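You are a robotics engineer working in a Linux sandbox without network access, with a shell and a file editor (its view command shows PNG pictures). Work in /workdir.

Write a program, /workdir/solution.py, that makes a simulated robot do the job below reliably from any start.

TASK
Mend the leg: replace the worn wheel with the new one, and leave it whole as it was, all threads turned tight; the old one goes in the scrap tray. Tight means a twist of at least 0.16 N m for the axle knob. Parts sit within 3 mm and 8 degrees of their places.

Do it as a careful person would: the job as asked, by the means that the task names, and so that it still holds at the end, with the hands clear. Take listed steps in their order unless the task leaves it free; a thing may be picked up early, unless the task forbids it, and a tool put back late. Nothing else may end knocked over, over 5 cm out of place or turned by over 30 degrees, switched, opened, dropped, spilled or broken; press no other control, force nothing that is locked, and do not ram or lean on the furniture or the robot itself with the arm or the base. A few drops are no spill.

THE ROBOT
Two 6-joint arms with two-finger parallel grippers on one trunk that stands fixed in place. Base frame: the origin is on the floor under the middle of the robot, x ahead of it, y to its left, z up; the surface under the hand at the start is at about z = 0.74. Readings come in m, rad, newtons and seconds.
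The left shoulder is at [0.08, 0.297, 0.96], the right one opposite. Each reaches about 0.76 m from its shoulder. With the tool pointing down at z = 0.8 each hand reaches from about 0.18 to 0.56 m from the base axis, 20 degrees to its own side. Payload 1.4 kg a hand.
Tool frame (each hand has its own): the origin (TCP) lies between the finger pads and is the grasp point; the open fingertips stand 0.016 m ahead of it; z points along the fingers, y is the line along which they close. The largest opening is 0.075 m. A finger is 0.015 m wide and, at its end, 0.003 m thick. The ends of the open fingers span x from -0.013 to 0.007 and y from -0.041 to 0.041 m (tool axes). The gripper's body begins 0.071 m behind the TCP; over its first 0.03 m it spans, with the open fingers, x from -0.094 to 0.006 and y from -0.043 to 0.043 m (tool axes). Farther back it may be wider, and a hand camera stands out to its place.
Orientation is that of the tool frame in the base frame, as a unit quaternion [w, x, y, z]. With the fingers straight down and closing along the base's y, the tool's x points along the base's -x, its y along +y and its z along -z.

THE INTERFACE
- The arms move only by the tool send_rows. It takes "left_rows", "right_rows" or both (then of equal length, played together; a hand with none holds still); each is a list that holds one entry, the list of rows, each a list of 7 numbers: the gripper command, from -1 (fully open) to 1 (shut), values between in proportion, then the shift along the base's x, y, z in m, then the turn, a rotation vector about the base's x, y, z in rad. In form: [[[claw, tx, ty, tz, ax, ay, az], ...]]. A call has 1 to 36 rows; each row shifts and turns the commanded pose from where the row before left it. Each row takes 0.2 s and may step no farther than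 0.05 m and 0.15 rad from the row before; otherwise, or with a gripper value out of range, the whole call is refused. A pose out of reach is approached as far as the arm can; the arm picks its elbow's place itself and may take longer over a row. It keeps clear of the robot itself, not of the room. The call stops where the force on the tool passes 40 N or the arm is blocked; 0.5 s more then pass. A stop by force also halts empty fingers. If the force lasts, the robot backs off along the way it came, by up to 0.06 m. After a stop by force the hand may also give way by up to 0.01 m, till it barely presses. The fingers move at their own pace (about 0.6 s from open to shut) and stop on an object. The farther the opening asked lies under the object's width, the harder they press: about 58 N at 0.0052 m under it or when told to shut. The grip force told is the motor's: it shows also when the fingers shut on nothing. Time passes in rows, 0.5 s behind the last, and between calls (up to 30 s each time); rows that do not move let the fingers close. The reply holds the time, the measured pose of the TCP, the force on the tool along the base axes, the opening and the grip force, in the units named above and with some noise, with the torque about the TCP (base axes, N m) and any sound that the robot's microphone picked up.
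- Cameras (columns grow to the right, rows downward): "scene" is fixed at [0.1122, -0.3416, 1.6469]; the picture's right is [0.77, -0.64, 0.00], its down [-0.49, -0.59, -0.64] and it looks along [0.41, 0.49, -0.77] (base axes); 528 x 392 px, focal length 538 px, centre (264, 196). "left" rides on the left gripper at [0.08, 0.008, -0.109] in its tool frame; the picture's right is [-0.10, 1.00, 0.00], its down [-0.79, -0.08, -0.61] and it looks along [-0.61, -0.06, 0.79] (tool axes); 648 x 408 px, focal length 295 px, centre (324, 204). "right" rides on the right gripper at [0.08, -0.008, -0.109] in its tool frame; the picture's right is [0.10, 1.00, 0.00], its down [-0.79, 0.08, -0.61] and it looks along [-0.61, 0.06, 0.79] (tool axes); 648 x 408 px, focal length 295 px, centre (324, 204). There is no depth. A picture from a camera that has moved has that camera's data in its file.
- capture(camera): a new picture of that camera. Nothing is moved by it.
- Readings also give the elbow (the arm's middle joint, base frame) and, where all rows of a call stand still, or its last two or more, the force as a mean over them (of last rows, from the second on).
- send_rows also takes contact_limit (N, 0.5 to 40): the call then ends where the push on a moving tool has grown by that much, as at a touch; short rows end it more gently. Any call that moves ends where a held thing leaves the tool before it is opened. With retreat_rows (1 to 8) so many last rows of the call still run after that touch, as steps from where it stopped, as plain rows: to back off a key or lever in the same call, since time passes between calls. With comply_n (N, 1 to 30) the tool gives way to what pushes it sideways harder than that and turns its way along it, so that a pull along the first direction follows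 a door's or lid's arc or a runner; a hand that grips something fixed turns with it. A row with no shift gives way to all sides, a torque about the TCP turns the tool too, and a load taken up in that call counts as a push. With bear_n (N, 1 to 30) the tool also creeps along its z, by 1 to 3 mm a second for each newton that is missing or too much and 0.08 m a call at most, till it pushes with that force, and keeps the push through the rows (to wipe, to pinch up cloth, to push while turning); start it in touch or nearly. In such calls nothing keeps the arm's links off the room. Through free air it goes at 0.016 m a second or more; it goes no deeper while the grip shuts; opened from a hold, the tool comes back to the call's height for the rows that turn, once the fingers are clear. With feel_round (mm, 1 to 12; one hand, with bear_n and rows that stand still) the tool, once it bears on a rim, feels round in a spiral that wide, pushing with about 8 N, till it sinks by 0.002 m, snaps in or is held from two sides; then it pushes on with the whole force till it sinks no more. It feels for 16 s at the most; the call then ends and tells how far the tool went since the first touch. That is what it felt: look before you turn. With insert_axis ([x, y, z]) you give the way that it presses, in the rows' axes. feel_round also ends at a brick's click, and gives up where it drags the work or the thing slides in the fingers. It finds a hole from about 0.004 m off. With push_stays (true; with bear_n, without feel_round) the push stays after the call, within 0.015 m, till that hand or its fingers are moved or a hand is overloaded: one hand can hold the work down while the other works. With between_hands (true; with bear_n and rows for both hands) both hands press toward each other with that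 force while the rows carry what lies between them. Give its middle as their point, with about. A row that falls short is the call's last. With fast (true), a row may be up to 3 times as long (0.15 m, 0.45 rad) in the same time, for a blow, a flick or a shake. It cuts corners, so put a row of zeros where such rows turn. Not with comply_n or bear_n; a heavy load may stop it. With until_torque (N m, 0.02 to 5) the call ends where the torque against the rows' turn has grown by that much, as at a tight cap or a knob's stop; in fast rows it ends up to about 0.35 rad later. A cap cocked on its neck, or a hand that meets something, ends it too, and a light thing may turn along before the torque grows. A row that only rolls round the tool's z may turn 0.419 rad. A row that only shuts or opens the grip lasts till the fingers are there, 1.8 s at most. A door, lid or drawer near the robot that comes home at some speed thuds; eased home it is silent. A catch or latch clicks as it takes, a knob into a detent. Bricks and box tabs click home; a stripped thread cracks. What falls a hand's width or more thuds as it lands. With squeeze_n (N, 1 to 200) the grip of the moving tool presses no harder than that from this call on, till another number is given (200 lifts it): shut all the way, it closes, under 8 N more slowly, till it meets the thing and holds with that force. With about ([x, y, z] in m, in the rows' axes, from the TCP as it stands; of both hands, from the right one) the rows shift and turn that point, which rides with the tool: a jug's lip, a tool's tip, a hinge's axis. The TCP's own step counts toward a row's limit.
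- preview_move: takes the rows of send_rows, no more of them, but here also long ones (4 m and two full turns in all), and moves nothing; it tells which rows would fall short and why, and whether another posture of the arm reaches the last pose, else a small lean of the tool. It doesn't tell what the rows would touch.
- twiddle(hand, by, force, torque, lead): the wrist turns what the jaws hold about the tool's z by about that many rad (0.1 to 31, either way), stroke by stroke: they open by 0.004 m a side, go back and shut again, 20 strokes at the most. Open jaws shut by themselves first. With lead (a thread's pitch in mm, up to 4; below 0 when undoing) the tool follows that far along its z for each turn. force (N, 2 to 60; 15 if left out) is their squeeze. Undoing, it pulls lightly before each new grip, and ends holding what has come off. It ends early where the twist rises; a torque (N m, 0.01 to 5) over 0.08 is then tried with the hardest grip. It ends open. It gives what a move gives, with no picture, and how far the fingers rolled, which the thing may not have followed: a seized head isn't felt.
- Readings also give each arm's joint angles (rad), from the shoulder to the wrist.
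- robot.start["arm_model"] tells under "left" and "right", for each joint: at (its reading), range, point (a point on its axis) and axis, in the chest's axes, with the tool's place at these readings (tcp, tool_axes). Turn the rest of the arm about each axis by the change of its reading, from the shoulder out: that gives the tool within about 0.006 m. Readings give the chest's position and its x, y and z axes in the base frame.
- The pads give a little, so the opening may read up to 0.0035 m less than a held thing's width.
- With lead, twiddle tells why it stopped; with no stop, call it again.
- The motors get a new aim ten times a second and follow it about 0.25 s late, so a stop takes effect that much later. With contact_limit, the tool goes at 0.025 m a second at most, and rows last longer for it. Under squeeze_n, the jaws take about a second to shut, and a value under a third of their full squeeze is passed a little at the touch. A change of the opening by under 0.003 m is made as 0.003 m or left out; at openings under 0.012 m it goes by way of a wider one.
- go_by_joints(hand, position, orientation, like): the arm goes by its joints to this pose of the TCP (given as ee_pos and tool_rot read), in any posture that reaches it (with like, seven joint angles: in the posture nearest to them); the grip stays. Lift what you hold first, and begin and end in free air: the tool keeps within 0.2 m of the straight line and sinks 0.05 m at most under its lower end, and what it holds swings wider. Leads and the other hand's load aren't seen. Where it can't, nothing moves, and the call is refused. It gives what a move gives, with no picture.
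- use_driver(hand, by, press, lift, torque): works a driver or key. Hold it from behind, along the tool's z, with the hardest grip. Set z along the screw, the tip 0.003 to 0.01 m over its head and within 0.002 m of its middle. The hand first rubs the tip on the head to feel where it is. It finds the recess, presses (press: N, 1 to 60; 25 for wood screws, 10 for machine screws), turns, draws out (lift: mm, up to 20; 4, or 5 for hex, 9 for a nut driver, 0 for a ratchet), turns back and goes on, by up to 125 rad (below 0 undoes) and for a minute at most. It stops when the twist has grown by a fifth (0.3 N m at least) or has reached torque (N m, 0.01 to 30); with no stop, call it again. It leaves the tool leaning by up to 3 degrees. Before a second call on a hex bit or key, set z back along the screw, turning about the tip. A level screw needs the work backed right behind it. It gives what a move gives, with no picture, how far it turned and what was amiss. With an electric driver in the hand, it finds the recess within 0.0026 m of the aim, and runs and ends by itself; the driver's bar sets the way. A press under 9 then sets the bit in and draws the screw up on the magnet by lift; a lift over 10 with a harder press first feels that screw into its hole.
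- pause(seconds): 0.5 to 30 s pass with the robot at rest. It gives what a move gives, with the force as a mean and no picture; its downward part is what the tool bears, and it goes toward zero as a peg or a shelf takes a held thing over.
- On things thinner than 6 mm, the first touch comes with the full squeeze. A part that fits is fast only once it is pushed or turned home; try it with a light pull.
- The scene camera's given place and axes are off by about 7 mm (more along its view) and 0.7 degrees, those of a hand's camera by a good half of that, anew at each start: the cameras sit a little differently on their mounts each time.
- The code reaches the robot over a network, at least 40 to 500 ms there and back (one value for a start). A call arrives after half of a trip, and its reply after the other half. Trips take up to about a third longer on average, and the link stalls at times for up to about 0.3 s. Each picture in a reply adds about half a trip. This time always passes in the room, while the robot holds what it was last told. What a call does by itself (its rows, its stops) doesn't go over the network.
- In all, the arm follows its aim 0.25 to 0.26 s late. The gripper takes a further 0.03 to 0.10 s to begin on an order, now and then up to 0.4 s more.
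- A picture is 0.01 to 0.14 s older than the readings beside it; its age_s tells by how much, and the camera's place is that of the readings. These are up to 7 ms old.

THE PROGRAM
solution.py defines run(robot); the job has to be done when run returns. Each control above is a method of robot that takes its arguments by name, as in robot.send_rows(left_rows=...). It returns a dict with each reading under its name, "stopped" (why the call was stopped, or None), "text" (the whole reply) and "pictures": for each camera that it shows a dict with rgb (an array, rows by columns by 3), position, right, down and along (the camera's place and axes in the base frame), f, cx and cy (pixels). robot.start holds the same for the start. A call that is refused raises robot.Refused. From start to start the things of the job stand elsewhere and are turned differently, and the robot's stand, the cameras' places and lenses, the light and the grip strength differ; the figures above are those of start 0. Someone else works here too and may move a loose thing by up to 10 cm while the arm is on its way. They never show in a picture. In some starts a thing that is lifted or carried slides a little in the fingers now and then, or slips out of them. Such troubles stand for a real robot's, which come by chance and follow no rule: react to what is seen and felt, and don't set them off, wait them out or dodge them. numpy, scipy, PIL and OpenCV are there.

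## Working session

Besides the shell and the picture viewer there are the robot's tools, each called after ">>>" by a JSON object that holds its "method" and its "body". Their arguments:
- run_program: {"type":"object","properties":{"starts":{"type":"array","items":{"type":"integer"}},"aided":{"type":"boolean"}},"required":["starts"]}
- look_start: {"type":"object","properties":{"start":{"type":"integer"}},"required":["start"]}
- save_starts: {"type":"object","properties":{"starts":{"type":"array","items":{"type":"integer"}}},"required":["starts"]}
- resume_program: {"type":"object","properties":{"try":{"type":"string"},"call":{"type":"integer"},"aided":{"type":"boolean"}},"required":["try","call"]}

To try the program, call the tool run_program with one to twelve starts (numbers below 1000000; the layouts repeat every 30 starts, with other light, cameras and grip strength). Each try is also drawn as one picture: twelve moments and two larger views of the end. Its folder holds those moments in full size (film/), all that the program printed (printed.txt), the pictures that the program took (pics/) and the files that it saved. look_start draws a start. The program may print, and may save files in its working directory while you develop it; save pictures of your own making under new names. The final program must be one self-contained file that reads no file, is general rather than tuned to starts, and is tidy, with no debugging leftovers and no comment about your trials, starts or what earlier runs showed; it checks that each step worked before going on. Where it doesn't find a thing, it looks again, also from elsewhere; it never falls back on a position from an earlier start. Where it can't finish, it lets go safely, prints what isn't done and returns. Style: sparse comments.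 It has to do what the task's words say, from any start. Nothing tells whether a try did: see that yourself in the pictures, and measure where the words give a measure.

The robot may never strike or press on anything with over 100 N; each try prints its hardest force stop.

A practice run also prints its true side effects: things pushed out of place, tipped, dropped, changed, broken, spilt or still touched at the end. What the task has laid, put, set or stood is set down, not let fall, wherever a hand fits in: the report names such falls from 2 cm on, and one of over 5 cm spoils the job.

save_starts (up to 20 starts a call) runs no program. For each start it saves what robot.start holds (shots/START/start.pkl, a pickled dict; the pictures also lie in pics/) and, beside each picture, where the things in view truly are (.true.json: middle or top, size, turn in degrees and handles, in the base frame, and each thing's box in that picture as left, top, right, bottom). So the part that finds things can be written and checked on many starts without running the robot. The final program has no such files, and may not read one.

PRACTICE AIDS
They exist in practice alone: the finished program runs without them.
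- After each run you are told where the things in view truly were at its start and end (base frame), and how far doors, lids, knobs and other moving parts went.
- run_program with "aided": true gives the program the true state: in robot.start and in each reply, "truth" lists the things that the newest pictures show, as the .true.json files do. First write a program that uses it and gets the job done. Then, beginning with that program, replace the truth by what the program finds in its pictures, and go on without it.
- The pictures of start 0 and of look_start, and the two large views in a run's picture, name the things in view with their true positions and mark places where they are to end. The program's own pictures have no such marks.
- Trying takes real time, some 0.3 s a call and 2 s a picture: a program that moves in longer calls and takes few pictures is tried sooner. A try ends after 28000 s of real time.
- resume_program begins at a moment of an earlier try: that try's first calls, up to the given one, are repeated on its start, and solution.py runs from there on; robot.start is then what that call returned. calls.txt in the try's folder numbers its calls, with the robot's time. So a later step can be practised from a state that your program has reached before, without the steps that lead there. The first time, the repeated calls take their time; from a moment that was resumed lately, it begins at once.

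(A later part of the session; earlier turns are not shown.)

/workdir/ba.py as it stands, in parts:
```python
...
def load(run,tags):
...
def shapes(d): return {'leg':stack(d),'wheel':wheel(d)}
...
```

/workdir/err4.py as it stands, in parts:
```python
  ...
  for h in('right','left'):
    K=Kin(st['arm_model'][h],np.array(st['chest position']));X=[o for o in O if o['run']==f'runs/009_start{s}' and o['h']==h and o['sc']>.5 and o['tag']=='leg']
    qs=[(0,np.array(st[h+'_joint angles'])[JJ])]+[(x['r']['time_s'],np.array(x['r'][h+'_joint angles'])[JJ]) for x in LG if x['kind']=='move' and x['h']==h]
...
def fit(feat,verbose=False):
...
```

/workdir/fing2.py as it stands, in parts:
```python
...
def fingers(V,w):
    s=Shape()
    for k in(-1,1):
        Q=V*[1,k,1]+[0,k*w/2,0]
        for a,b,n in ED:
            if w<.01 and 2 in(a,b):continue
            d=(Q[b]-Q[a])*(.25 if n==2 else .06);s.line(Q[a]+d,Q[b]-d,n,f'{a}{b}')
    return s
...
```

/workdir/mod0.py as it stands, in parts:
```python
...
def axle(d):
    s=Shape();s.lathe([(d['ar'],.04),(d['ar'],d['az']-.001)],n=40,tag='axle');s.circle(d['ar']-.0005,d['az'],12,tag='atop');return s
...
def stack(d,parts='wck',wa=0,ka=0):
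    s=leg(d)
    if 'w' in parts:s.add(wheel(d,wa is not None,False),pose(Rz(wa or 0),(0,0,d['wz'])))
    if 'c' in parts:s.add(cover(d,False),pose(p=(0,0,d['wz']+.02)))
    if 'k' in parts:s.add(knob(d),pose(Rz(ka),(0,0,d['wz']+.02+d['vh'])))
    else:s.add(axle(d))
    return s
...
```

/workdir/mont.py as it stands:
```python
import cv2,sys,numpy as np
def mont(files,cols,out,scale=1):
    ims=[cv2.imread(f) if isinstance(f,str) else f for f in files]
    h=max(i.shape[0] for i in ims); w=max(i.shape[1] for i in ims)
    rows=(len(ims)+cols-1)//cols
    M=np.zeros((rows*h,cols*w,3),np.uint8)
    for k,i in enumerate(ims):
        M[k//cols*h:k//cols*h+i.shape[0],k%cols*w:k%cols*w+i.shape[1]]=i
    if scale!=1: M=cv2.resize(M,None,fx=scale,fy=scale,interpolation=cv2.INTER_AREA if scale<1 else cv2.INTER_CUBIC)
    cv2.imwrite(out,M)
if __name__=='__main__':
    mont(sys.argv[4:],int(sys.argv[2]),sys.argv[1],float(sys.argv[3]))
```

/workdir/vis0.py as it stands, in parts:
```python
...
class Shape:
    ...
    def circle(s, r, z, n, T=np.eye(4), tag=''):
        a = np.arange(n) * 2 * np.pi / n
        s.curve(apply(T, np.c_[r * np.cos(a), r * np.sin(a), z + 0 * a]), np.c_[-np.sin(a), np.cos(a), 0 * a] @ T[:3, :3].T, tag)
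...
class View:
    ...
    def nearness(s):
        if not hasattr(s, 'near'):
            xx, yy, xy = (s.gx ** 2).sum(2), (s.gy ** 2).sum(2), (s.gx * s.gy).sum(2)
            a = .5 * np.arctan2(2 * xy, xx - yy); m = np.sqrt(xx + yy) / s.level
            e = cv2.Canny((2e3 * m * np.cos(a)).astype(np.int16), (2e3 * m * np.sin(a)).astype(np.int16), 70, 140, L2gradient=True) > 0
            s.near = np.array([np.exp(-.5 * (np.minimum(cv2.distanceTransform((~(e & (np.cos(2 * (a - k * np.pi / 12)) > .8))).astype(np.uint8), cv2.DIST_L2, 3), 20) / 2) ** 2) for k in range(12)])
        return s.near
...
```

```bash
cd /workdir
cat > p1_geom.py <<'EOF'
"""Replaces the worn wheel of a rollator leg.

Outlines of the parts are fitted to the hand cameras' pictures. A Kalman filter joins these fits
with the arms' readings, and so learns both where things are and how the readings err.
Lengths are in metres and angles in degrees; a twist is [rotation vector in rad, shift].
"""
from collections import namedtuple

import cv2
import numpy as np
from scipy.linalg import block_diag
from scipy.spatial import ConvexHull
from scipy.spatial.transform import Rotation

TABLE = .74
TRAY_FLOOR = .004
AXLE_TIP = .126
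THREAD_TOP = .1195
PITCH = .00125
FULL_OPENING = .075
SIDE = {'left': 1, 'right': -1}

# Heights count from a part's underside: `low` is how far down the fingers may reach.
Part = namedtuple('Part', 'width low seat squeeze')
PARTS = {'knob': Part(.030, .005, .112, 30), 'cover': Part(.038, .001, .097, 30),
         'worn wheel': Part(.032, .029, .057, 55), 'new wheel': Part(.032, .029, .057, 55)}


class Failure(Exception):
    pass


class Lost(Failure):
    """A part is no longer in the fingers."""


# ---------------------------------------------------------------- geometry

def pose(R=np.eye(3), p=(0, 0, 0)):
    T = np.eye(4)
    T[:3, :3], T[:3, 3] = R, p
    return T


def rotation(vector):
    return cv2.Rodrigues(np.array(vector, float))[0]


def rotvec(R):
    return Rotation.from_matrix(R[:3, :3]).as_rotvec()


def shift(x=0., y=0., z=0.):
    return pose(p=(x, y, z))


def turn(yaw=0., pitch=0.):
    return pose(rotation((0, 0, np.radians(yaw))) @ rotation((0, np.radians(pitch), 0)))


def inv(T):
    return pose(T[:3, :3].T, -T[:3, :3].T @ T[:3, 3])


def apply(T, points):
    return np.asarray(points) @ T[:3, :3].T + T[:3, 3]


def expo(twist):
    return pose(rotation(twist[:3]), twist[3:])


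def loga(T):
    return np.r_[rotvec(T), T[:3, 3]]


def nudged(T, twist):
    """T moved about its own origin by a twist in its parent's axes."""
    return pose(rotation(twist[:3]) @ T[:3, :3], T[:3, 3] + twist[3:])


def gap(goal, T):
    """The twist that nudges T to goal."""
    return np.r_[rotvec(goal[:3, :3] @ T[:3, :3].T), goal[:3, 3] - T[:3, 3]]


def own_axes(T):
    return block_diag(T[:3, :3].T, T[:3, :3].T)


def adjoint(T):
    A = own_axes(T).T
    A[3:, :3] = np.cross(T[:3, 3], T[:3, :3].T).T
    return A


def spread(degrees, mm):
    return np.diag(np.r_[np.radians(degrees) * np.ones(3), np.multiply(mm, 1e-3) * np.ones(3)] ** 2)


def heading(T):
    return np.degrees(np.arctan2(-T[0, 1], T[1, 1]))


def lean(T):
    return np.degrees(np.arccos(np.clip(T[2, 2], -1, 1)))


def wrap(angle, period):
    return (angle + period / 2) % period - period / 2


def tool_pose(point, azimuth, tilt):
    """Fingertips at point, closing level, and tilted from straight down toward azimuth."""
    return shift(*point) @ turn(azimuth, 180 - tilt) @ shift(-.001, 0, -.016)


def ring(radius, z, n):
    a = np.arange(n) * 2 * np.pi / n
    return np.c_[radius * np.cos(a), radius * np.sin(a), np.full(n, z)]


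def grid(*axes):
    return np.stack(np.meshgrid(*axes, indexing='ij'), -1).reshape(-1, len(axes))


EOF
cat > p2_shapes.py <<'EOF'
# ---------------------------------------------------------------- shapes

DARK, RED, GREY = (-1, 0, 0), (1, -1, 0), (-1, 0, 1)


class Shape:
    """Edges that a picture may show, convex solids that may hide them, and a patch of colour."""

    def __init__(self, period=0):
        self.period = period
        self.points, self.tangents = np.zeros((0, 3)), np.zeros((0, 3))
        self.cones, self.solids = [], []
        self.tint = self.inside = self.around = None

    def curve(self, points, tangents):
        self.points = np.r_[self.points, points]
        self.tangents = np.r_[self.tangents, tangents / np.linalg.norm(tangents, axis=1)[:, None]]

    def line(self, a, b, n):
        along = np.subtract(b, a)
        self.curve(a + np.outer((np.arange(n) + .5) / n, along), np.tile(along, (n, 1)))

    def loop(self, points):
        self.curve(points, np.roll(points, -1, 0) - np.roll(points, 1, 0))

    def solid(self, points):
        middle = np.mean(points, 0)
        planes = np.unique(np.round(ConvexHull(points).equations, 6), axis=0)
        self.solids.append((planes, middle, np.linalg.norm(points - middle, axis=1).max()))

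    def lathe(self, profile, n=0, T=np.eye(4)):
        """A solid of revolution, with n points on each side of each cone's silhouette."""
        self.solid(apply(T, np.concatenate([ring(r, z, 20) for r, z in profile])))
        self.cones += [(a, b, T, n) for a, b in zip(profile, profile[1:]) if n]

    def add(self, other, T):
        self.curve(apply(T, other.points), other.tangents @ T[:3, :3].T)
        self.cones += [(a, b, T @ F, n) for a, b, F, n in other.cones]
        self.solids += [(planes @ inv(T), apply(T, c), r) for planes, c, r in other.solids]
        return self

    def edges(self, eye):
        points, tangents = [self.points], [self.tangents]
        for (r0, z0), (r1, z1), T, n in self.cones:
            x, y, z = apply(inv(T), eye)
            cosine = (r0 + (r1 - r0) * (z - z0) / (z1 - z0)) / np.hypot(x, y)
            for side in (-1, 1) if abs(cosine) < 1 else ():
                a = np.arctan2(y, x) + side * np.arccos(cosine)
                foot, top = apply(T, [(r * np.cos(a), r * np.sin(a), h) for r, h in ((r0, z0), (r1, z1))])
                points.append(foot + np.outer((np.arange(n) + .5) / n, top - foot))
                tangents.append(np.tile((top - foot) / np.linalg.norm(top - foot), (n, 1)))
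        return np.concatenate(points), np.concatenate(tangents)

    def hides(self, eye, points, margin):
        hidden = np.zeros(len(points), bool)
        length = np.linalg.norm(points - eye, axis=1)
        rays = (points - eye) / length[:, None]
        for planes, middle, radius in self.solids:
            miss = np.sum((middle - eye) ** 2) - (rays @ (middle - eye)) ** 2
            i = np.flatnonzero(~hidden & (miss < (radius + .004) ** 2))
            slope = rays[i] @ planes[:, :3].T + 1e-12
            cross = (margin - planes[:, 3] - planes[:, :3] @ eye) / slope
            enter = np.where(slope < 0, cross, 0).max(1, initial=0)
            leave = np.where(slope > 0, cross, 9).min(1, initial=9)
            hidden[i] = enter < np.minimum(leave, length[i] - 3e-4)
        return hidden


def leg_shape():
    """The origin lies on the table under the axle."""
    s = Shape(360)
    s.solid(grid((-.1842, .0644), (-.0493, .0493), (0, .0144)))
    for z in (-.0003, .0144):
        for y in (-.0493, .0493):
            s.line((-.1842, y, z), (.0644, y, z), 50)
        for x in (-.1842, .0644):
            s.line((x, -.0493, z), (x, .0493, z), 24)
    tube = shift(z=.0304) @ turn(pitch=90)
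    s.lathe([(.0126, -.1993), (.0126, .025)], 40, tube)
    s.loop(apply(tube, ring(.0126, -.1993, 16)))
    for x in (-.1049, -.165):
        s.solid(grid((x - .0083, x + .0083), (-.0273, .0273), (.0144, .0462)))
        for k in (-1, 1):
            s.line((x + k * .0083, -.024, .0462), (x + k * .0083, .024, .0462), 10)
            s.loop(ring(.0046, .052, 10) + (x, k * .0199, 0))
    s.lathe([(.004, .057), (.004, AXLE_TIP - .001)], 24)
    s.tint, s.inside = DARK, grid(np.linspace(-.17, .05, 7), (-.035, 0, .035), [.014])
    s.around = np.r_[grid(np.linspace(-.17, .05, 7), (-.075, .075), [0]), grid((-.22, .09), (-.04, -.02, .02, .04), [0])]
    return s


def wheel_shape(worn):
    s = Shape()
    s.lathe([(.0171, 0), (.0171, .04)], 10)
    s.loop(ring(.0171, .04, 40))
    s.loop(ring(.0171, 0, 40))
    s.loop(ring(.0058, .04, 12))
    for r, z in ((.04565, .0108), (.0513, .0114), (.0578, .0118), (.0613, .0078), (.0622, 0),
                 (.0613, -.0078), (.0578, -.0118), (.04565, -.0108)):
        s.loop(ring(r, .02 + z, 60))
    s.lathe([(.046, .0125), (.046, .0275)])
    for yaw in range(0, 360, 20):
        section = [(r, 0, .02 + k * z) for r, z in ((.0464, .0108), (.0578, .0108), (.0613, .0078)) for k in (-1, 1)]
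        s.solid(np.r_[apply(turn(yaw - 1), section), apply(turn(yaw + 21), section)])
    s.around = ring(.084, .02, 18)
    s.tint, s.inside = (GREY, np.r_[ring(.048, .03, 18), ring(.01, .04, 6)]) if worn else (DARK, ring(.058, .026, 18))
    return s


def cover_shape():
    s = Shape()
    profile = [(.01994, 0), (.01994, .00975), (.015, .015)]
    s.lathe(profile, 4)
    for r, z in profile:
        s.loop(ring(r, z, 44))
    s.loop(ring(.0045, .015, 14))
    s.tint, s.inside, s.around = RED, ring(.012, .01, 10), ring(.038, .007, 14)
    return s


def knob_shape():
    """A flat faces along y."""
    s = Shape(60)
    radius = .0152 + .00104 * np.cos(np.arange(60) * np.pi / 5)
    rims = [ring(radius, z, 60) for z in (.00605, .019)]
    for rim in rims:
        s.loop(rim)
    s.solid(np.concatenate(rims)[::10])
    for corner in rims[0][::10]:
        s.line(corner, corner + (0, 0, .013), 3)
    s.lathe([(.01, 0), (.01, .006)])
    s.loop(ring(.0039, .019, 10))
    s.tint, s.inside, s.around = DARK, ring(.009, .013, 10), ring(.033, .01, 14)
    return s


def tray_shape():
    s = Shape(90)
    for yaw in range(0, 360, 90):
        T = turn(yaw)
        s.solid(apply(T, grid((.082, .085), (-.08, .08), (0, .028))))
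        for x, z in ((.085, .028), (.082, .028), (.085, 0), (.082, TRAY_FLOOR)):
            s.line(*apply(T, [(x, -.072, z), (x, .072, z)]), 20)
    s.solid(grid((-.082, .082), (-.082, .082), (0, TRAY_FLOOR)))
    across = (-.065, -.02, .02, .065)
    s.tint, s.inside = RED, grid(across, across, [.014])
    s.around = np.r_[grid(across, (-.115, .115), [.014]), grid((-.115, .115), across, [.014])]
    return s


def finger_outline(opening):
    s = Shape()
    corners = np.array([(4.92, .32, 16.33), (6.45, 2.58, 15.39), (-7.28, -.34, 12.4),
                        (6.51, 7.44, -12.18), (6.77, 24.23, -53.06), (-44.55, 1.83, -29.6)]) / 1000
    for side in (-1, 1):
        at = (corners + (0, opening / 2, 0)) * (1, side, 1)
        for a, b, n in ((0, 1, 2), (0, 2, 5), (1, 3, 14), (3, 4, 24), (2, 5, 24)):
            trim = (at[b] - at[a]) * (.25 if n == 2 else .06)
            s.line(at[a] + trim, at[b] - trim, n)
    return s


def gripper_shape(opening):
    s = Shape()
    tip = [(7, 0, 16), (7, 3, 16), (-7, 0, 13), (-7, 3, 13)]
    waist = [(7, 0, -12), (7, 8, -12), (-30, 0, -12), (-30, 8, -12)]
    root = [(7, 0, -62), (7, 28, -62), (-72, 0, -62), (-72, 28, -62)]
    for side in (-1, 1):
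        for corners in (tip + waist, waist + root):
            s.solid((np.array(corners) / 1000 + (0, opening / 2, 0)) * (1, side, 1))
    s.solid(grid((-.094, .01), (-.062, .062), (-.11, -.061)))
    s.solid(grid((-.08, -.01), (-.035, .035), (-.25, -.1)))
    return s


def camera_mount(hand):
    side = SIDE[hand]
    right, along = np.array([-.097 * side, .995, 0]), np.array([-.609, -.059 * side, .791])
    axes = Rotation.from_matrix(np.c_[right, np.cross(along, right), along]).as_matrix()
    return pose(axes, (.0801, .0078 * side, -.1096))


EOF
cat > p3_view.py <<'EOF'
# ---------------------------------------------------------------- pictures

Fit = namedtuple('Fit', 'T info pull score support')
NO_FIT = Fit(None, None, None, 0., 0.)


class View:
    """One picture. A pose T here is that of a shape in the camera's frame."""

    def __init__(self, picture):
        axes = Rotation.from_matrix(np.c_[picture['right'], picture['down'], picture['along']])
        self.place = pose(axes.as_matrix(), picture['position'])
        self.focal, self.centre = picture['f'], np.array([picture['cx'], picture['cy']]) - .5
        self.rgb = cv2.GaussianBlur(np.asarray(picture['rgb'], np.float32), (0, 0), .6)
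        self.size = np.array(self.rgb.shape[1::-1])
        self.dx, self.dy = (cv2.Sobel(self.rgb, -1, *order, scale=1 / 8) for order in ((1, 0), (0, 1)))
        self.level = self.rgb.mean(2) + 25
        self.nearness = self.edge_nearness()
        self.near, self.far = [], []

    def edge_nearness(self):
        """For twelve directions, how near each pixel is to an edge that faces that way."""
        xx, yy, xy = (self.dx ** 2).sum(2), (self.dy ** 2).sum(2), (self.dx * self.dy).sum(2)
        angle, strength = np.arctan2(2 * xy, xx - yy) / 2, 2000 * np.sqrt(xx + yy) / self.level
        gradient = [(strength * f(angle)).astype(np.int16) for f in (np.cos, np.sin)]
        edges = cv2.Canny(*gradient, 70, 140, L2gradient=True) > 0
        maps = []
        for k in range(12):
            facing = edges & (np.cos(2 * angle - k * np.pi / 6) > .8)
            distance = cv2.distanceTransform((~facing).astype(np.uint8), cv2.DIST_L2, 3)
            maps.append(np.exp(-np.minimum(distance, 20) ** 2 / 8))
        return np.array(maps)

    def project(self, points):
        return self.focal * points[..., :2] / np.maximum(points[..., 2:], 1e-3) + self.centre

    def framed(self, pixels):
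        return ((pixels > 3) & (pixels < self.size - 4)).all(-1)

    def visible(self, shape, T):
        """Edge points in sight. Solids in `near` ride with the camera, those in `far` with the shape."""
        eye = inv(T)[:3, 3]
        points, tangents = shape.edges(eye)
        i = np.flatnonzero(self.framed(self.project(apply(T, points))))
        i = i[~shape.hides(eye, points[i], -2e-4)]
        for other, F in [(s, inv(F) @ T) for s, F in self.near] + [(s, inv(F)) for s, F in self.far]:
            i = i[~other.hides(apply(F, eye), apply(F, points[i]), 5e-4)]
        return points[i], tangents[i]

    def trace(self, T, points, tangents):
        pixels = self.project(apply(T, points))
        along = self.project(apply(T, points + 1e-4 * tangents)) - pixels
        along /= np.linalg.norm(along, axis=1)[:, None] + 1e-12
        return pixels, np.c_[-along[:, 1], along[:, 0]]

    def search(self, pixels, normals, reach):
        """Offset and weight of the likeliest edge along each normal."""
        steps = np.arange(-reach - 1, reach + 1.01, .5)
        at = (pixels[:, None] + steps[:, None] * normals[:, None]).astype(np.float32)
        dx, dy = (cv2.remap(d, at, None, cv2.INTER_CUBIC) for d in (self.dx, self.dy))
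        nx, ny = normals.T[:, :, None, None]
        across = np.linalg.norm(dx * nx + dy * ny, axis=2)
        along = np.linalg.norm(dy * nx - dx * ny, axis=2)[:, 1:-1]
        level = cv2.remap(self.level, at, None, cv2.INTER_LINEAR)[:, 1:-1]
        a, b, c = across[:, :-2], across[:, 1:-1], across[:, 2:]
        weight = ((b > a) & (b >= c) & (along < .6 * b)) * b * b / (b * b + (.07 * level) ** 2 + 1e-6)
        offset = np.where(weight > 0, steps[1:-1] + .25 * (a - c) / np.minimum(a + c - 2 * b, -1e-9), 0)
        best = np.arange(len(pixels)), np.argmax(weight * np.exp(-.5 * (offset / (.6 * reach)) ** 2), 1)
        return offset[best], weight[best]

    def slopes(self, T, points, normals):
        """Pixels along the normals for each unit of the shape's twist."""
        Q = apply(T, points)
        g = np.c_[normals, -(normals * Q[:, :2]).sum(1) / Q[:, 2]] * (self.focal / Q[:, 2:]) @ T[:3, :3]
        return np.c_[np.cross(points, g), g]

    def refine(self, shape, T, T0, C0):
        prior = np.linalg.inv(C0)
        for k, reach in enumerate((5, 4, 3, 2, 2, 1.5)):
            if k % 2 == 0:
                points, tangents = self.visible(shape, T)
                if len(points) < 20:
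                    return NO_FIT
            pixels, normals = self.trace(T, points, tangents)
            offset, weight = self.search(pixels, normals, reach)
            edge = (pixels * normals).sum(1) + offset
            for _ in range(3):
                miss = edge - (self.project(apply(T, points)) * normals).sum(1)
                J = self.slopes(T, points, normals)
                trust = weight / ((1 + (miss / (.3 * reach)) ** 2) * max(reach / 2, 1)) ** 2
                info, pull = J.T @ (J * trust[:, None]), J.T @ (trust * miss)
                last, axes = T, own_axes(inv(T0) @ T)
                stiffness = axes @ prior @ axes.T
                T = T @ expo(np.linalg.solve(info + stiffness, pull + stiffness @ loga(inv(T) @ T0)))
        match = weight * np.exp(-.5 * (miss / .6) ** 2)
        shared = 1 + trust.sum() / 60  # neighbouring points err alike
        return Fit(last, info / shared, pull / shared, match.mean(), match.sum())

    def find(self, shape, T0, C0):
        """The best fit among the poses that are likely for mean T0 and covariance C0."""
        points, tangents = self.visible(shape, T0)
        if len(points) < 20:
            return NO_FIT
        random = np.random.default_rng(0)
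        some = random.permutation(len(points))[:160]
        points, tangents = points[some], tangents[some]
        J = self.slopes(T0, np.tile(points.mean(0), (2, 1)), np.eye(2))
        S = J @ C0 @ J.T
        gain = C0 @ J.T @ np.linalg.inv(S)
        half = np.minimum(1.5 * np.sqrt(np.diag(S)) + 1, 20).astype(int)
        slides = 2 * grid(*(np.arange(-n, n + 1) for n in half))
        guesses = []
        for twist in random.multivariate_normal(np.zeros(6), C0 - gain @ J @ C0, 30, check_valid='ignore'):
            pixels, normals = self.trace(T0 @ expo(twist), points, tangents)
            facing = np.round(np.arctan2(normals[:, 1], normals[:, 0]) * 12 / np.pi).astype(int) % 12
            at = np.clip(np.round(pixels).astype(int) + slides[:, None], 0, self.size - 1)
            scores = self.nearness[facing, at[..., 1], at[..., 0]].mean(1)
            guesses.append((scores.max(), T0 @ expo(twist + gain @ slides[scores.argmax()])))
        guesses.sort(key=lambda guess: -guess[0])
        fits = [self.refine(shape, T, T0, C0) for T in [T0] + [T for _, T in guesses[:4]]]
        return max(fits, key=lambda fit: fit.score * fit.support)

    def patches(self, shape, table, count=5):
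        """Poses on the table at which the shape's colour stands out most."""
        colour = np.log(self.rgb + 10) @ np.array(shape.tint, np.float32)
        rays = np.c_[(grid(*(np.arange(0, n, 4) for n in self.size)) - self.centre) / self.focal]
        rays = np.c_[rays, np.ones(len(rays))] / 4
        hidden = np.any([s.hides(inv(F)[:3, 3], apply(inv(F), rays), .002) for s, F in self.near], 0)
        hidden = hidden.reshape(-(-self.size // 4))
        spots = grid(np.arange(.16, .74, .007), np.arange(-.6, .6, .007), [0])
        spots = spots[self.framed(self.project(apply(table, spots)))]
        yaws = np.arange(0, shape.period, 12) if shape.period > 60 else [0]
        scores = np.zeros((len(yaws), len(spots)))
        for k, yaw in enumerate(yaws):
            for sign, points in ((1, shape.inside), (-1, shape.around)):
                pixels = self.project(apply(table, spots[:, None] + apply(turn(yaw), points)))
                u, v = np.clip(np.round(pixels), 0, self.size - 1).astype(int).T
                seen = self.framed(pixels).T & ~hidden[u // 4, v // 4]
                mean = (colour[v, u] * seen).sum(0) / np.maximum(seen.sum(0), 1)
                scores[k] += np.where(seen.mean(0) > .55, sign * mean, -9)
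        found = []
        while len(found) < count and scores.size and scores.max() > .1:
            k, i = np.unravel_index(scores.argmax(), scores.shape)
            found.append(shift(*spots[i]) @ turn(yaws[k]))
            scores[:, np.linalg.norm(spots - spots[i], axis=1) < .035] = 0
        return found


EOF
cat > p4_world.py <<'EOF'
# ---------------------------------------------------------------- estimation

class Chain:
    """The six joints of an arm, in the base frame."""
    JOINTS = [0, 1, 3, 4, 5, 6]

    def __init__(self, start, hand):
        model, chest = start['arm_model'][hand], np.array(start['chest position'])
        self.home, self.limits, points, axes = (np.array(model[key])[self.JOINTS] for key in ('at', 'range', 'point', 'axis'))
        self.points, self.axes = points + chest, axes / np.linalg.norm(axes, axis=1)[:, None]
        self.tool = pose(Rotation.from_matrix(np.transpose(model['tool_axes'])).as_matrix(), model['tcp'] + chest)

    def forward(self, q):
        """The tool's pose, its Jacobian in base axes, and a point on each joint."""
        R, p, points, axes = np.eye(3), np.zeros(3), [], []
        for point, axis, angle in zip(self.points, self.axes, q - self.home):
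            points.append(R @ point + p)
            axes.append(R @ axis)
            R = R @ rotation(axis * angle)
            p = points[-1] - R @ point
        T, points = pose(R, p) @ self.tool, np.array(points)
        return T, np.c_[axes, np.cross(axes, T[:3, 3] - points)].T, points

    def inverse(self, goal, q):
        """Joint angles near q, limits aside, and whether they reach the goal."""
        for _ in range(25):
            T, J, _ = self.forward(q)
            error = gap(goal, T)
            if np.abs(error).max() < 1e-5:
                return q, True
            step = J.T @ np.linalg.solve(J @ J.T + 1e-5 * np.eye(6), error)
            q = q + step * min(1, .4 / np.abs(step).max())
        return q, False

    def weight_torques(self, q):
        T, J, points = self.forward(q)
        middles = ((points[1] + points[2]) / 2, (points[2] + points[3]) / 2, points[3], points[5] + .04 * T[:3, 2])
        torques = np.zeros(6)
        for mass, middle, n in zip((1, 1, .5, 1), middles, (2, 3, 4, 6)):
            torques[:n] += mass * (np.cross(middle - points[:n], (0, 0, -9.8)) * J[:3, :n].T).sum(1)
        return torques


class World:
    """A Kalman filter over a tree of frames and the flaws of both arms' joint readings.

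    A frame's error is a twist about its origin in its parent's axes. An arm's flaws are six joint
    offsets, the sag of four joints under the arm's weight, and the play of the first joint.
    """
    UNEXPLAINED = spread(.2, .7)

    def __init__(self, start):
        self.P, self.slot, self.parent, self.offset = np.zeros((0, 0)), {}, {}, {}
        self.chain, self.joints, self.flaws, self.way = {}, {}, {}, {}
        self.place('table', None, shift(z=TABLE), spread((.05, .05, .001), (.01, .01, 2)))
        for hand, side in SIDE.items():
            chain = self.chain[hand] = Chain(start, hand)
            self.joints[hand], self.way[hand] = chain.home, 0.
            self.flaws[hand] = np.radians([0, 0, 0, 0, 0, 0, .04, .08, .08, .1, -.1])
            self.allot(hand + ' arm', np.diag(np.radians([1, 3, 3, 3, 2, 3, .1, .15, .2, .2, .03]) ** 2))
            self.place(hand, hand + ' arm', np.eye(4), self.UNEXPLAINED)
            mount = camera_mount(hand)
            self.place(hand + ' camera', hand, mount, own_axes(mount).T @ spread(.25, (2.5, 2.5, 4.6)) @ own_axes(mount))
            self.joints[hand] = chain.inverse(tool_pose((.42, .2 * side, .85), 0, 0), chain.home)[0]
            # The flaws turn the tool much more than they shift it.
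            self.observe(None, hand, chain.forward(self.joints[hand])[0], np.linalg.inv(spread(20, 6)))
            self.joints[hand] = chain.home

    def allot(self, name, C):
        if name not in self.slot:
            self.slot[name] = slice(len(self.P), len(self.P) + len(C))
            self.P = block_diag(self.P, C)
        slot = self.slot[name]
        self.P[slot], self.P[:, slot] = 0, 0
        self.P[slot, slot] = C

    def place(self, name, parent, T, C):
        self.parent[name], self.offset[name] = parent, T
        self.allot(name, C)

    def loosen(self, name, C):
        self.P[self.slot[name], self.slot[name]] += C

    def attach(self, name, parent):
        T, J = self.between(parent, name)
        F = np.eye(len(self.P))
        F[self.slot[name]] = own_axes(T).T @ J
        self.parent[name], self.offset[name], self.P = parent, T, F @ self.P @ F.T

    def flaw_effects(self, hand, q):
        sag = np.diag(self.chain[hand].weight_torques(q))[:, 1:5]
        return np.c_[np.eye(6), sag, np.eye(6)[0] * self.way[hand]]

    def linearised(self, name):
        """A frame's pose in the base frame, and its own-axes twist for each unit of the state."""
        J = np.zeros((6, len(self.P)))
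        if name is None:
            return np.eye(4), J
        if name.endswith(' arm'):
            hand = name.split()[0]
            effects = self.flaw_effects(hand, self.joints[hand])
            T, joints, _ = self.chain[hand].forward(self.joints[hand] + effects @ self.flaws[hand])
            J[:, self.slot[name]] = own_axes(T) @ joints @ effects
            return T, J
        T, J = self.linearised(self.parent[name])
        J = adjoint(inv(self.offset[name])) @ J
        J[:, self.slot[name]] += own_axes(self.offset[name])
        return T @ self.offset[name], J

    def between(self, origin, name):
        (A, Ja), (B, Jb) = self.linearised(origin), self.linearised(name)
        return inv(A) @ B, Jb - adjoint(inv(B) @ A) @ Ja

    def where(self, name, origin=None):
        return self.between(origin, name)[0]

    def expect(self, origin, name):
        T, J = self.between(origin, name)
        return T, J @ self.P @ J.T

    def observe(self, origin, name, T, info, pull=0.):
        """Takes in a measurement whose log-likelihood at T @ expo(x) is pull.x - x.info.x / 2."""
        moved = np.zeros(len(self.P))
        for _ in range(3):
            now, J = self.between(origin, name)
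            gain = self.P @ J.T @ np.linalg.inv(np.eye(6) + info @ (J @ self.P @ J.T + spread(.04, .1)))
            step = gain @ (pull - info @ (loga(inv(T) @ now) - J @ moved)) - moved
            moved += step
            for frame in self.offset:
                self.offset[frame] = nudged(self.offset[frame], step[self.slot[frame]])
            for hand in self.flaws:
                self.flaws[hand] = self.flaws[hand] + step[self.slot[hand + ' arm']]
        self.P -= gain @ info @ J @ self.P
        self.P = (self.P + self.P.T) / 2

    def read(self, hand, reading):
        q = self.chain[hand].inverse(reading, self.joints[hand])[0]
        change, self.joints[hand] = q - self.joints[hand], q
        self.way[hand] = np.clip(self.way[hand] + change[0] / .004, -1, 1)
        keep, slot = np.exp(-np.linalg.norm(change) / .8), self.slot[hand]
        self.offset[hand] = expo(keep * loga(self.offset[hand]))
        self.P[slot] *= keep
        self.P[:, slot] *= keep
        self.loosen(hand, (1 - keep ** 2) * self.UNEXPLAINED + spread(.03, .1))

    def joints_for(self, hand, goal):
        """The joint readings at which the tool truly is at goal, and whether it can be."""
        q, reached = self.chain[hand].inverse(goal @ inv(self.offset[hand]), self.joints[hand])
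        return q - self.flaw_effects(hand, q) @ self.flaws[hand], reached

    def reading_for(self, hand, goal):
        return self.chain[hand].forward(self.joints_for(hand, goal)[0])[0]

    def reaches(self, hand, goals, margin=5):
        low, high = self.chain[hand].limits.T + np.radians([[margin], [-margin]])
        solutions = (self.joints_for(hand, goal) for goal in goals)
        return all(reached and (q > low).all() and (q < high).all() for q, reached in solutions)


EOF
cat > kt.py <<'EOF'
for f in ('p1_geom','p2_shapes','p3_view','p4_world'):exec(open(f+'.py').read())
import pickle,json,time
np.set_printoptions(suppress=True,linewidth=200,precision=2)
for s in range(30):
    st=pickle.load(open(f'shots/{s}/start.pkl','rb'));T={t['name']:t for t in json.load(open(f'shots/{s}/pics/000_scene.true.json'))['things']}
    W=World(st);k=np.array(T['axle knob']['centre']);w=np.array(T['new wheel']['centre']);tr=np.array(T['scrap tray']['centre']);t0=time.time()
    out=f'{s:2d} {k[:2]}'
    for h,sd in SIDE.items():
        az=lambda p:np.degrees(np.arctan2(p[1]-.3*sd,p[0]-.06))
        def mt(ps,offs=(0,)):
            ok=[t for t in range(0,55,3) if W.reaches(h,[tool_pose(p,az(p)+o,t) for p in ps for o in offs])]
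            return (ok[0],ok[-1]) if ok else None
        out+=f' | {h} d={np.hypot(k[0]-.06,k[1]-.3*sd):.2f} knob {mt([k,k+[0,0,.03]])} s60 {mt([k,k+[0,0,.02]],(-60,0,60))} s90 {mt([k,k+[0,0,.02]],(-90,0,90))} wh {mt([k+[0,0,-.03],k+[0,0,.07]])} {mt([w+[0,0,.01]]) if h=="left" else mt([tr+[0,0,.02]])}'
    print(out)
print(np.degrees(W.chain['right'].limits.T))
for z in(.76,.78):print(np.degrees(W.joints_for('right',tool_pose((.305,-.29,z-.016),0,20))[0]))
EOF
time python kt.py
```

```text
 0 [0.48 0.06] | left d=0.49 knob (9, 54) s60 (9, 54) s90 None wh (15, 54) (6, 54) | right d=0.55 knob (21, 54) s60 (33, 54) s90 None wh (27, 54) (9, 54)Traceback (most recent call last):
  File "/workdir/kt.py", line 6, in <module>
    W=World(st);k=np.array(T['axle knob']['centre']);w=np.array(T['new wheel']['centre']);tr=np.array(T['scrap tray']['centre']);t0=time.time()
                                                                                                      ~^^^^^^^^^^^^^^
KeyError: 'scrap tray'

real	0m1.229s
user	0m1.312s
sys	0m0.058s
```

```bash
cd /workdir; python - <<'EOF'
import re
s=open('kt.py').read()
s=s.replace("T={t['name']:t for t in json.load(open(f'shots/{s}/pics/000_scene.true.json'))['things']}","T={'scrap tray':{'centre':[.5,-.3,.754]},'new wheel':{'centre':[.5,.3,.76]}};T.update({t['name']:t for c in('scene','left','right') for t in json.load(open(f'shots/{s}/pics/000_{c}.true.json'))['things']})")
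open('kt.py','w').write(s)
EOF
time python kt.py
```

```text
 0 [0.48 0.06] | left d=0.49 knob (9, 54) s60 (9, 54) s90 None wh (15, 54) (6, 54) | right d=0.55 knob (21, 54) s60 (33, 54) s90 None wh (27, 54) (9, 54)
 1 [ 0.46 -0.03] | left d=0.52 knob (15, 54) s60 (18, 54) s90 None wh (18, 54) (0, 54) | right d=0.48 knob (9, 54) s60 (6, 54) s90 (6, 21) wh (12, 54) (0, 54)
 2 [ 0.46 -0.03] | left d=0.52 knob (15, 54) s60 (21, 54) s90 None wh (21, 54) (0, 54) | right d=0.49 knob (9, 54) s60 (9, 54) s90 None wh (15, 54) (0, 54)
 3 [ 0.41 -0.  ] | left d=0.47 knob (6, 54) s60 (6, 54) s90 (6, 33) wh (9, 54) (0, 54) | right d=0.46 knob (6, 54) s60 (3, 54) s90 (3, 36) wh (9, 54) (0, 54)
 4 [ 0.41 -0.05] | left d=0.50 knob (12, 54) s60 (12, 54) s90 None wh (15, 54) (0, 54) | right d=0.42 knob (0, 54) s60 (0, 54) s90 (0, 48) wh (6, 54) (0, 54)
 5 [ 0.47 -0.02] | left d=0.52 knob (18, 54) s60 (21, 54) s90 None wh (21, 54) (0, 54) | right d=0.50 knob (12, 54) s60 (12, 54) s90 None wh (15, 54) (0, 54)
 6 [ 0.39 -0.05] | left d=0.48 knob (9, 54) s60 (9, 54) s90 (9, 12) wh (12, 54) (0, 54) | right d=0.41 knob (0, 54) s60 (0, 54) s90 (0, 48) wh (3, 54) (0, 54)
 7 [ 0.4  -0.12] | left d=0.54 knob (21, 54) s60 (30, 54) s90 None wh (24, 54) (0, 54) | right d=0.38 knob (0, 54) s60 (0, 54) s90 (0, 48) wh (0, 54) (0, 54)
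 8 [ 0.41 -0.03] | left d=0.48 knob (9, 54) s60 (9, 54) s90 (9, 21) wh (12, 54) (0, 54) | right d=0.44 knob (3, 54) s60 (0, 54) s90 (0, 42) wh (6, 54) (0, 54)
 9 [ 0.43 -0.16] | left d=0.59 knob (30, 54) s60 (51, 54) s90 None wh (33, 54) (0, 54) | right d=0.39 knob (0, 54) s60 (0, 54) s90 (0, 48) wh (0, 54) (0, 54)
10 [ 0.45 -0.06] | left d=0.53 knob (18, 54) s60 (24, 54) s90 None wh (21, 54) (0, 54) | right d=0.46 knob (6, 54) s60 (3, 54) s90 (3, 36) wh (9, 54) (0, 54)
11 [0.39 0.1 ] | left d=0.39 knob (0, 54) s60 (0, 54) s90 (0, 48) wh (0, 54) (0, 54) | right d=0.52 knob (15, 54) s60 (21, 54) s90 None wh (21, 54) (0, 54)
12 [0.52 0.01] | left d=0.54 knob (21, 54) s60 (27, 54) s90 None wh (24, 54) (0, 54) | right d=0.56 knob (24, 54) s60 (36, 54) s90 None wh (27, 54) (0, 54)
13 [ 0.48 -0.08] | left d=0.57 knob (27, 54) s60 (39, 54) s90 None wh (30, 54) (6, 54) | right d=0.47 knob (6, 54) s60 (6, 54) s90 (6, 30) wh (12, 54) (9, 54)
14 [ 0.45 -0.02] | left d=0.51 knob (15, 54) s60 (15, 54) s90 None wh (18, 54) (0, 54) | right d=0.48 knob (9, 54) s60 (9, 54) s90 (9, 18) wh (12, 54) (0, 54)
15 [ 0.47 -0.03] | left d=0.53 knob (18, 54) s60 (24, 54) s90 None wh (21, 54) (0, 54) | right d=0.49 knob (9, 54) s60 (9, 54) s90 None wh (15, 54) (0, 54)
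16 [ 0.33 -0.04] | left d=0.44 knob (3, 54) s60 (0, 54) s90 (0, 42) wh (6, 54) (0, 54) | right d=0.37 knob (0, 54) s60 (0, 54) s90 (0, 48) wh (0, 54) (0, 54)
17 [ 0.48 -0.04] | left d=0.54 knob (18, 54) s60 (27, 54) s90 None wh (24, 54) (3, 54) | right d=0.49 knob (12, 54) s60 (9, 54) s90 None wh (15, 54) (3, 54)
18 [0.51 0.06] | left d=0.51 knob (15, 54) s60 (18, 54) s90 None wh (18, 54) (0, 54) | right d=0.58 knob (27, 54) s60 (45, 54) s90 None wh (33, 54) (0, 54)
19 [ 0.41 -0.07] | left d=0.51 knob (12, 54) s60 (15, 54) s90 None wh (18, 54) (0, 54) | right d=0.42 knob (0, 54) s60 (0, 54) s90 (0, 48) wh (3, 54) (0, 54)
20 [ 0.46 -0.08] | left d=0.55 knob (24, 54) s60 (33, 54) s90 None wh (27, 54) (6, 54) | right d=0.46 knob (6, 54) s60 (3, 54) s90 (3, 36) wh (9, 54) (0, 54)
21 [ 0.49 -0.1 ] | left d=0.58 knob (30, 54) s60 (48, 54) s90 None wh (33, 54) (0, 54) | right d=0.48 knob (9, 54) s60 (6, 54) s90 (6, 24) wh (12, 54) (0, 54)
22 [ 0.44 -0.14] | left d=0.58 knob (30, 54) s60 (48, 54) s90 None wh (33, 54) (3, 54) | right d=0.41 knob (0, 54) s60 (0, 54) s90 (0, 48) wh (3, 54) (0, 54)
23 [0.42 0.07] | left d=0.43 knob (0, 54) s60 (0, 54) s90 (0, 45) wh (6, 54) (0, 54) | right d=0.51 knob (15, 54) s60 (18, 54) s90 None wh (18, 54) (0, 54)
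24 [ 0.46 -0.14] | left d=0.60 knob (33, 54) s60 (54, 54) s90 None wh (36, 54) (0, 54) | right d=0.43 knob (0, 54) s60 (0, 54) s90 (0, 45) wh (6, 54) (0, 54)
25 [ 0.42 -0.04] | left d=0.50 knob (12, 54) s60 (12, 54) s90 None wh (15, 54) (0, 54) | right d=0.44 knob (3, 54) s60 (3, 54) s90 (3, 42) wh (6, 54) (0, 54)
26 [0.48 0.08] | left d=0.48 knob (9, 54) s60 (6, 54) s90 (6, 24) wh (12, 54) (6, 54) | right d=0.57 knob (27, 54) s60 (42, 54) s90 None wh (30, 54) (6, 54)
27 [ 0.43 -0.05] | left d=0.51 knob (12, 54) s60 (15, 54) s90 None wh (18, 54) (0, 54) | right d=0.45 knob (3, 54) s60 (3, 54) s90 (3, 42) wh (9, 54) (0, 54)
28 [ 0.49 -0.05] | left d=0.55 knob (21, 54) s60 (33, 54) s90 None wh (27, 54) (0, 54) | right d=0.50 knob (12, 54) s60 (12, 54) s90 None wh (15, 54) (0, 54)
29 [0.52 0.05] | left d=0.52 knob (15, 54) s60 (21, 54) s90 None wh (21, 54) (3, 54) | right d=0.58 knob (27, 54) s60 (45, 54) s90 None wh (30, 54) (3, 54)
[[-148.  -88.    2.  -88.    2. -118.]
 [ 173.  118.  175.   88.  178.  118.]]
[  2.52  11.93 152.05  -3.68  90.86   2.36]
[  2.52   6.56 150.73   2.97  90.86   2.36]
real	0m23.857s
user	0m23.906s
sys	0m0.087s
```

```bash
cd /workdir; cat > p5_arm.py <<'EOF'
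# ---------------------------------------------------------------- motion

class Arm:
    """Moves one hand. Goals are true poses of the tool in the base frame."""

    def __init__(self, robot, world, hand):
        self.robot, self.world, self.hand, self.side = robot, world, hand, SIDE[hand]
        self.holds, self.trim = None, np.zeros(6)
        self.take_in(robot.start)
        self.command, self.claw = self.reading, -1.

    def take_in(self, reply):
        w, x, y, z = reply[self.hand + '_tool_rot']
        self.reading = pose(Rotation.from_quat([x, y, z, w]).as_matrix(), reply[self.hand + '_ee_pos'])
        self.opening, self.reply = reply[self.hand + '_width'], reply
        self.world.read(self.hand, self.reading)

    @property
    def at(self):
        return self.world.where(self.hand)

    def outward(self, point):
        """The azimuth from the arm's first joint to a point."""
        x, y, _ = point - self.world.chain[self.hand].points[0]
        return np.degrees(np.arctan2(y, x))

    def rows(self, start, end, pace):
        twist = gap(end, start)
        n = int(max(np.linalg.norm(twist[:3]) / .145, np.linalg.norm(twist[3:]) / .035) / pace) + 1
        return [[self.claw, *map(float, np.roll(twist, 3) / n)]] * n

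    def send(self, rows, **options):
        """Plays the rows and tells whether they ran to their end."""
        for first in range(0, len(rows), 36):
            self.take_in(self.robot.send_rows(**{self.hand + '_rows': [rows[first:first + 36]]}, **options))
            if self.reply['stopped']:
                self.command = self.reading
                return False
        return True

    def go(self, *goals, pace=1., **options):
        rows = []
        for goal in goals:
            aim = nudged(self.world.reading_for(self.hand, goal), self.trim)
            rows += self.rows(self.command, aim, pace)
            self.command = aim
        return self.send(rows, **options)

    def fly(self, *goals, **options):
        """A move through free air. Falling short resets the robot's command without a word."""
        self.go(*goals, **options)
        miss = gap(self.command, self.reading)
        if np.linalg.norm(miss[3:]) > .012 or np.linalg.norm(miss[:3]) > .07:
            self.command, self.trim = self.reading, np.zeros(6)

    def settle(self, goal, within=.001, tries=4):
        """Goes to goal and trims away what friction and load leave."""
        self.fly(goal)
        for _ in range(tries):
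            miss = gap(goal, self.at)
            if np.linalg.norm(miss[3:]) < within and np.linalg.norm(miss[:3]) < .017:
                break
            self.trim = np.clip(self.trim + .8 * miss, -TRIM_LIMIT, TRIM_LIMIT)
            self.fly(goal)
        return np.linalg.norm(gap(goal, self.at)[3:]) < .004

    def aloft(self, T):
        clear = TABLE + AXLE_TIP + (.065 if self.holds and 'wheel' in self.holds else .04)
        return shift(z=max(clear - T[2, 3], 0)) @ T

    def travel(self, goal):
        """Goes over the top of everything unless the goal is close by."""
        here = self.at
        if np.linalg.norm(gap(goal, here)[3:5]) > .025:
            self.trim = np.zeros(6)
            self.fly(self.aloft(here), self.aloft(goal))
        self.fly(goal)

    def can_reach(self, goals):
        if not self.world.reaches(self.hand, goals):
            return False
        poses = [self.command] + [self.world.reading_for(self.hand, goal) for goal in goals]
        rows = [[self.claw, *map(float, np.roll(gap(b, a), 3))] for a, b in zip(poses, poses[1:])]
        reply = self.robot.preview_move(**{self.hand + '_rows': [rows]})
        print(reply)
        return True

    def open(self, opening):
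        self.claw, self.holds = 1 - 2 * min(opening, FULL_OPENING) / FULL_OPENING, None
        self.send([[self.claw, 0, 0, 0, 0, 0, 0]] * 2)

    def shut(self, squeeze):
        self.claw = 1.
        self.send([[self.claw, 0, 0, 0, 0, 0, 0]] * 3, squeeze_n=squeeze)


TRIM_LIMIT = np.array([.04, .04, .04, .008, .008, .014])


EOF
cat > p6_job.py <<'EOF'
# ---------------------------------------------------------------- seeing

class Eyes:
    """Finds the things in the hand cameras' pictures and keeps the world up to date."""

    def __init__(self, robot, world, arms):
        self.robot, self.world, self.arms = robot, world, arms
        self.shapes = {'leg': leg_shape(), 'tray': tray_shape(), 'knob': knob_shape(), 'cover': cover_shape(),
                       'worn wheel': wheel_shape(True), 'new wheel': wheel_shape(False)}
        self.seated = ['worn wheel', 'cover']
        self.known = {'worn wheel', 'cover', 'knob'}
        world.place('leg', 'table', np.eye(4), np.eye(6))
        for name in self.known:
            self.thread(name, PARTS[name].seat, 0, 18)

    def thread(self, name, height, yaw=0., doubt=.01):
        """Notes that a part is on the axle."""
        self.world.place(name, 'leg', shift(z=height) @ turn(yaw), spread((.2, .2, doubt), (.15, .15, .4)))

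    def look(self, arm):
        view = View(self.robot.capture(camera=arm.hand)['pictures'][arm.hand])
        view.hand, view.camera = arm.hand, arm.hand + ' camera'
        self.world.read(arm.hand, view.place @ inv(camera_mount(arm.hand)))
        return view

    def calibrate(self, view):
        """Finds how the camera sits on the hand from the open fingers in its picture."""
        view.near = view.far = []
        fit = view.find(finger_outline(self.arms[view.hand].opening), *self.world.expect(view.camera, view.hand))
        if fit.score > .6:
            self.world.observe(view.camera, view.hand, *fit[:3])
        return fit.score > .6

    def stage(self, view, name):
        """Tells the view what may hide a thing, and returns the thing's shape."""
        shape, whole = self.shapes[name], [name]
        if name == 'leg':
            shape, whole = Shape(360).add(shape, np.eye(4)), whole + self.seated
            shape.tint, shape.inside, shape.around = DARK, self.shapes[name].inside, self.shapes[name].around
            for part in self.seated:
                shape.add(self.shapes[part], self.world.offset[part])
        others = {other: self.shapes[other] for other in sorted(self.known) if other not in whole
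                  and (self.world.parent[other] != 'leg' or 'leg' in self.known or name == 'leg')}
        others.update({hand: gripper_shape(arm.opening) for hand, arm in self.arms.items()})
        view.near, view.far = [], []
        for other, solid in others.items():
            if view.hand in (other, self.world.parent[other]):
                view.near.append((solid, self.world.where(other, view.camera)))
            else:
                view.far.append((solid, self.world.where(other, name)))
        return shape

    def slack(self, name):
        """How far a thing may have moved unnoticed."""
        parent, yaw = self.world.parent[name], 5 if self.shapes[name].period else .01
        if parent == 'table':
            return spread((.01, .01, yaw), (7, 7, .01))
        if parent == 'leg':
            return spread((.5, .5, 2 * yaw), (.2, .2, 2))
        return spread((2, 5, 2), (2.5, .7, 2.5))

    def see(self, view, name):
        """Fits a thing near where it is expected."""
        if name not in self.known:
            return False
        shape, slack = self.stage(view, name), self.slack(name)
        T0, C0 = self.world.expect(view.camera, name)
        axes = own_axes(self.world.offset[name])
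        loose = axes @ slack @ axes.T
        fit = view.find(shape, T0, 2 * C0 + loose + spread(.1, .2))
        if fit.score < .33:
            return False
        pull = fit.pull - fit.info @ loga(inv(fit.T) @ T0)

        def evidence(C):
            M = np.eye(6) + fit.info @ (C + spread(.04, .1))
            return (pull @ (C + spread(.04, .1)) @ np.linalg.solve(M, pull) - np.linalg.slogdet(M)[1]) / 2
        if evidence(C0 + loose) > evidence(C0) + 2:
            self.world.loosen(name, slack)
        self.world.observe(view.camera, name, *fit[:3])
        return True

    def spot(self, view, name):
        """Looks for a thing all over the table."""
        period = self.shapes[name].period
        anywhere = spread((.1, .1, 18 if period == 60 else 6 if period else .01), (25, 25, .2))
        self.known.discard(name)
        self.world.place(name, 'table', np.eye(4), anywhere)
        best, place = NO_FIT, None
        for T in view.patches(self.stage(view, name), self.world.where('table', view.camera)):
            self.world.place(name, 'table', T, anywhere)
            fit = view.find(self.stage(view, name), *self.world.expect(view.camera, name))
            if fit.score * fit.support > best.score * best.support:
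                best, place = fit, T
        if best.score < .4:
            return False
        self.world.place(name, 'table', place, anywhere)
        self.world.observe(view.camera, name, *best[:3])
        self.known.add(name)
        return True


EOF
cat > vt.py <<'EOF'
for f in ('p1_geom','p2_shapes','p3_view','p4_world','p5_arm','p6_job'):exec(open(f+'.py').read())
import pickle,json,time,sys
from mont import mont
np.set_printoptions(suppress=True,linewidth=200,precision=1)
exec(open('draw.py').read())
class R:
    def capture(s,camera):return s.next
_f=View.find;LAST=[]
def find(s,sh,T0,C0):
    f=_f(s,sh,T0,C0);LAST.append((f,sh,list(s.near),list(s.far)));return f
View.find=find
for s in map(int,sys.argv[1:]):
    r=R();r.start=pickle.load(open(f'shots/{s}/start.pkl','rb'));W=World(r.start);A={h:Arm(r,W,h) for h in SIDE};E=Eyes(r,W,A);tru={};ims=[]
    for h in SIDE:
        r.next=r.start;v=E.look(A[h]);print(h,E.calibrate(v),LAST[-1][0].score)
    for x in pickle.load(open(f'runs/009_start{s}/log.pkl','rb')):
        for t in x['r'].get('truth',[]):tru[t['name']]=t
        if x['kind']=='move':A[x['h']].take_in(x['r']);continue
        r.next=x['r'];v=E.look(A[x['h']]);out=f"{x['h'][0]} {x['tag']:5s}";t0=time.time();before=W.where(x['h']);items=[]
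        for n in {'leg':['leg','knob'],'wheel':['new wheel'],'home':['leg','tray' if x['h']=='right' else 'new wheel'],'fing':[]}[x['tag']]:
            LAST.clear();ok=E.see(v,n)
            if not ok and n!='knob':ok=E.spot(v,n);out+=' SPOT'+str([round(l[0].score,2) for l in LAST])
            b=max(LAST,key=lambda l:l[0].score*l[0].support,default=None)
            if b and b[0].T is not None:items.append(b)
            t=tru[{'leg':'axle knob','knob':'axle knob','tray':'scrap tray'}.get(n,n)];T=W.where(n)
            out+=f" | {n} {ok} {b[0].score if b else 0:.2f} {b[0].support if b else 0:.0f} {1e3*(T[:2,3]-t['centre'][:2])} z {1e3*T[2,3]:.1f} {wrap(heading(T)-t['yaw'],E.shapes[n].period or 1e-3):.1f}"
        d=gap(W.where(x['h']),before)
        if x['tag']!='fing':print(out,'corr',np.degrees(d[:3]),1e3*d[3:],'%.1fs'%(time.time()-t0));ims.append(draw(v,items,1))
    for h in SIDE:print(h,np.degrees(W.flaws[h]))
    mont(ims[0:1]+ims[4:5]+ims[16:19]+ims[-6:-5],2,'v/a.png',1.2)
EOF
cat > draw.py <<'EOF'
def draw(v,items,k=2,box=None,g=.7):
    im=cv2.resize(((np.clip(v.rgb[:,:,::-1],0,255)/255.)**g*255).astype(np.uint8),None,fx=k,fy=k,interpolation=cv2.INTER_CUBIC)
    for f,sh,near,far in items:
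        v.near,v.far=near,far;P,D=v.visible(sh,f.T)
        if not len(P):continue
        uv,n=v.trace(f.T,P,D);off,w=v.search(uv,n,1.5)
        for p,o,ww in zip(uv,off,w):
            cv2.circle(im,tuple(np.round(((p+.5)*k-.5)*16).astype(int)),8+4*k,(0,255,0) if ww>.3 and abs(o)<.7 else (255,0,255),-1,cv2.LINE_AA,4)
    return im if box is None else im[box[1]*k:box[3]*k,box[0]*k:box[2]*k]
EOF
time python vt.py 9
```

```text
left True 0.8435693485171329
right True 0.8809043037274895Traceback (most recent call last):
  File "/workdir/vt.py", line 19, in <module>
    r.next=x['r'];v=E.look(A[x['h']]);out=f"{x['h'][0]} {x['tag']:5s}";t0=time.time();before=W.where(x['h']);items=[]
                             ~^^^^^
KeyError: 'h'

real	0m0.669s
user	0m0.725s
sys	0m0.103s
```

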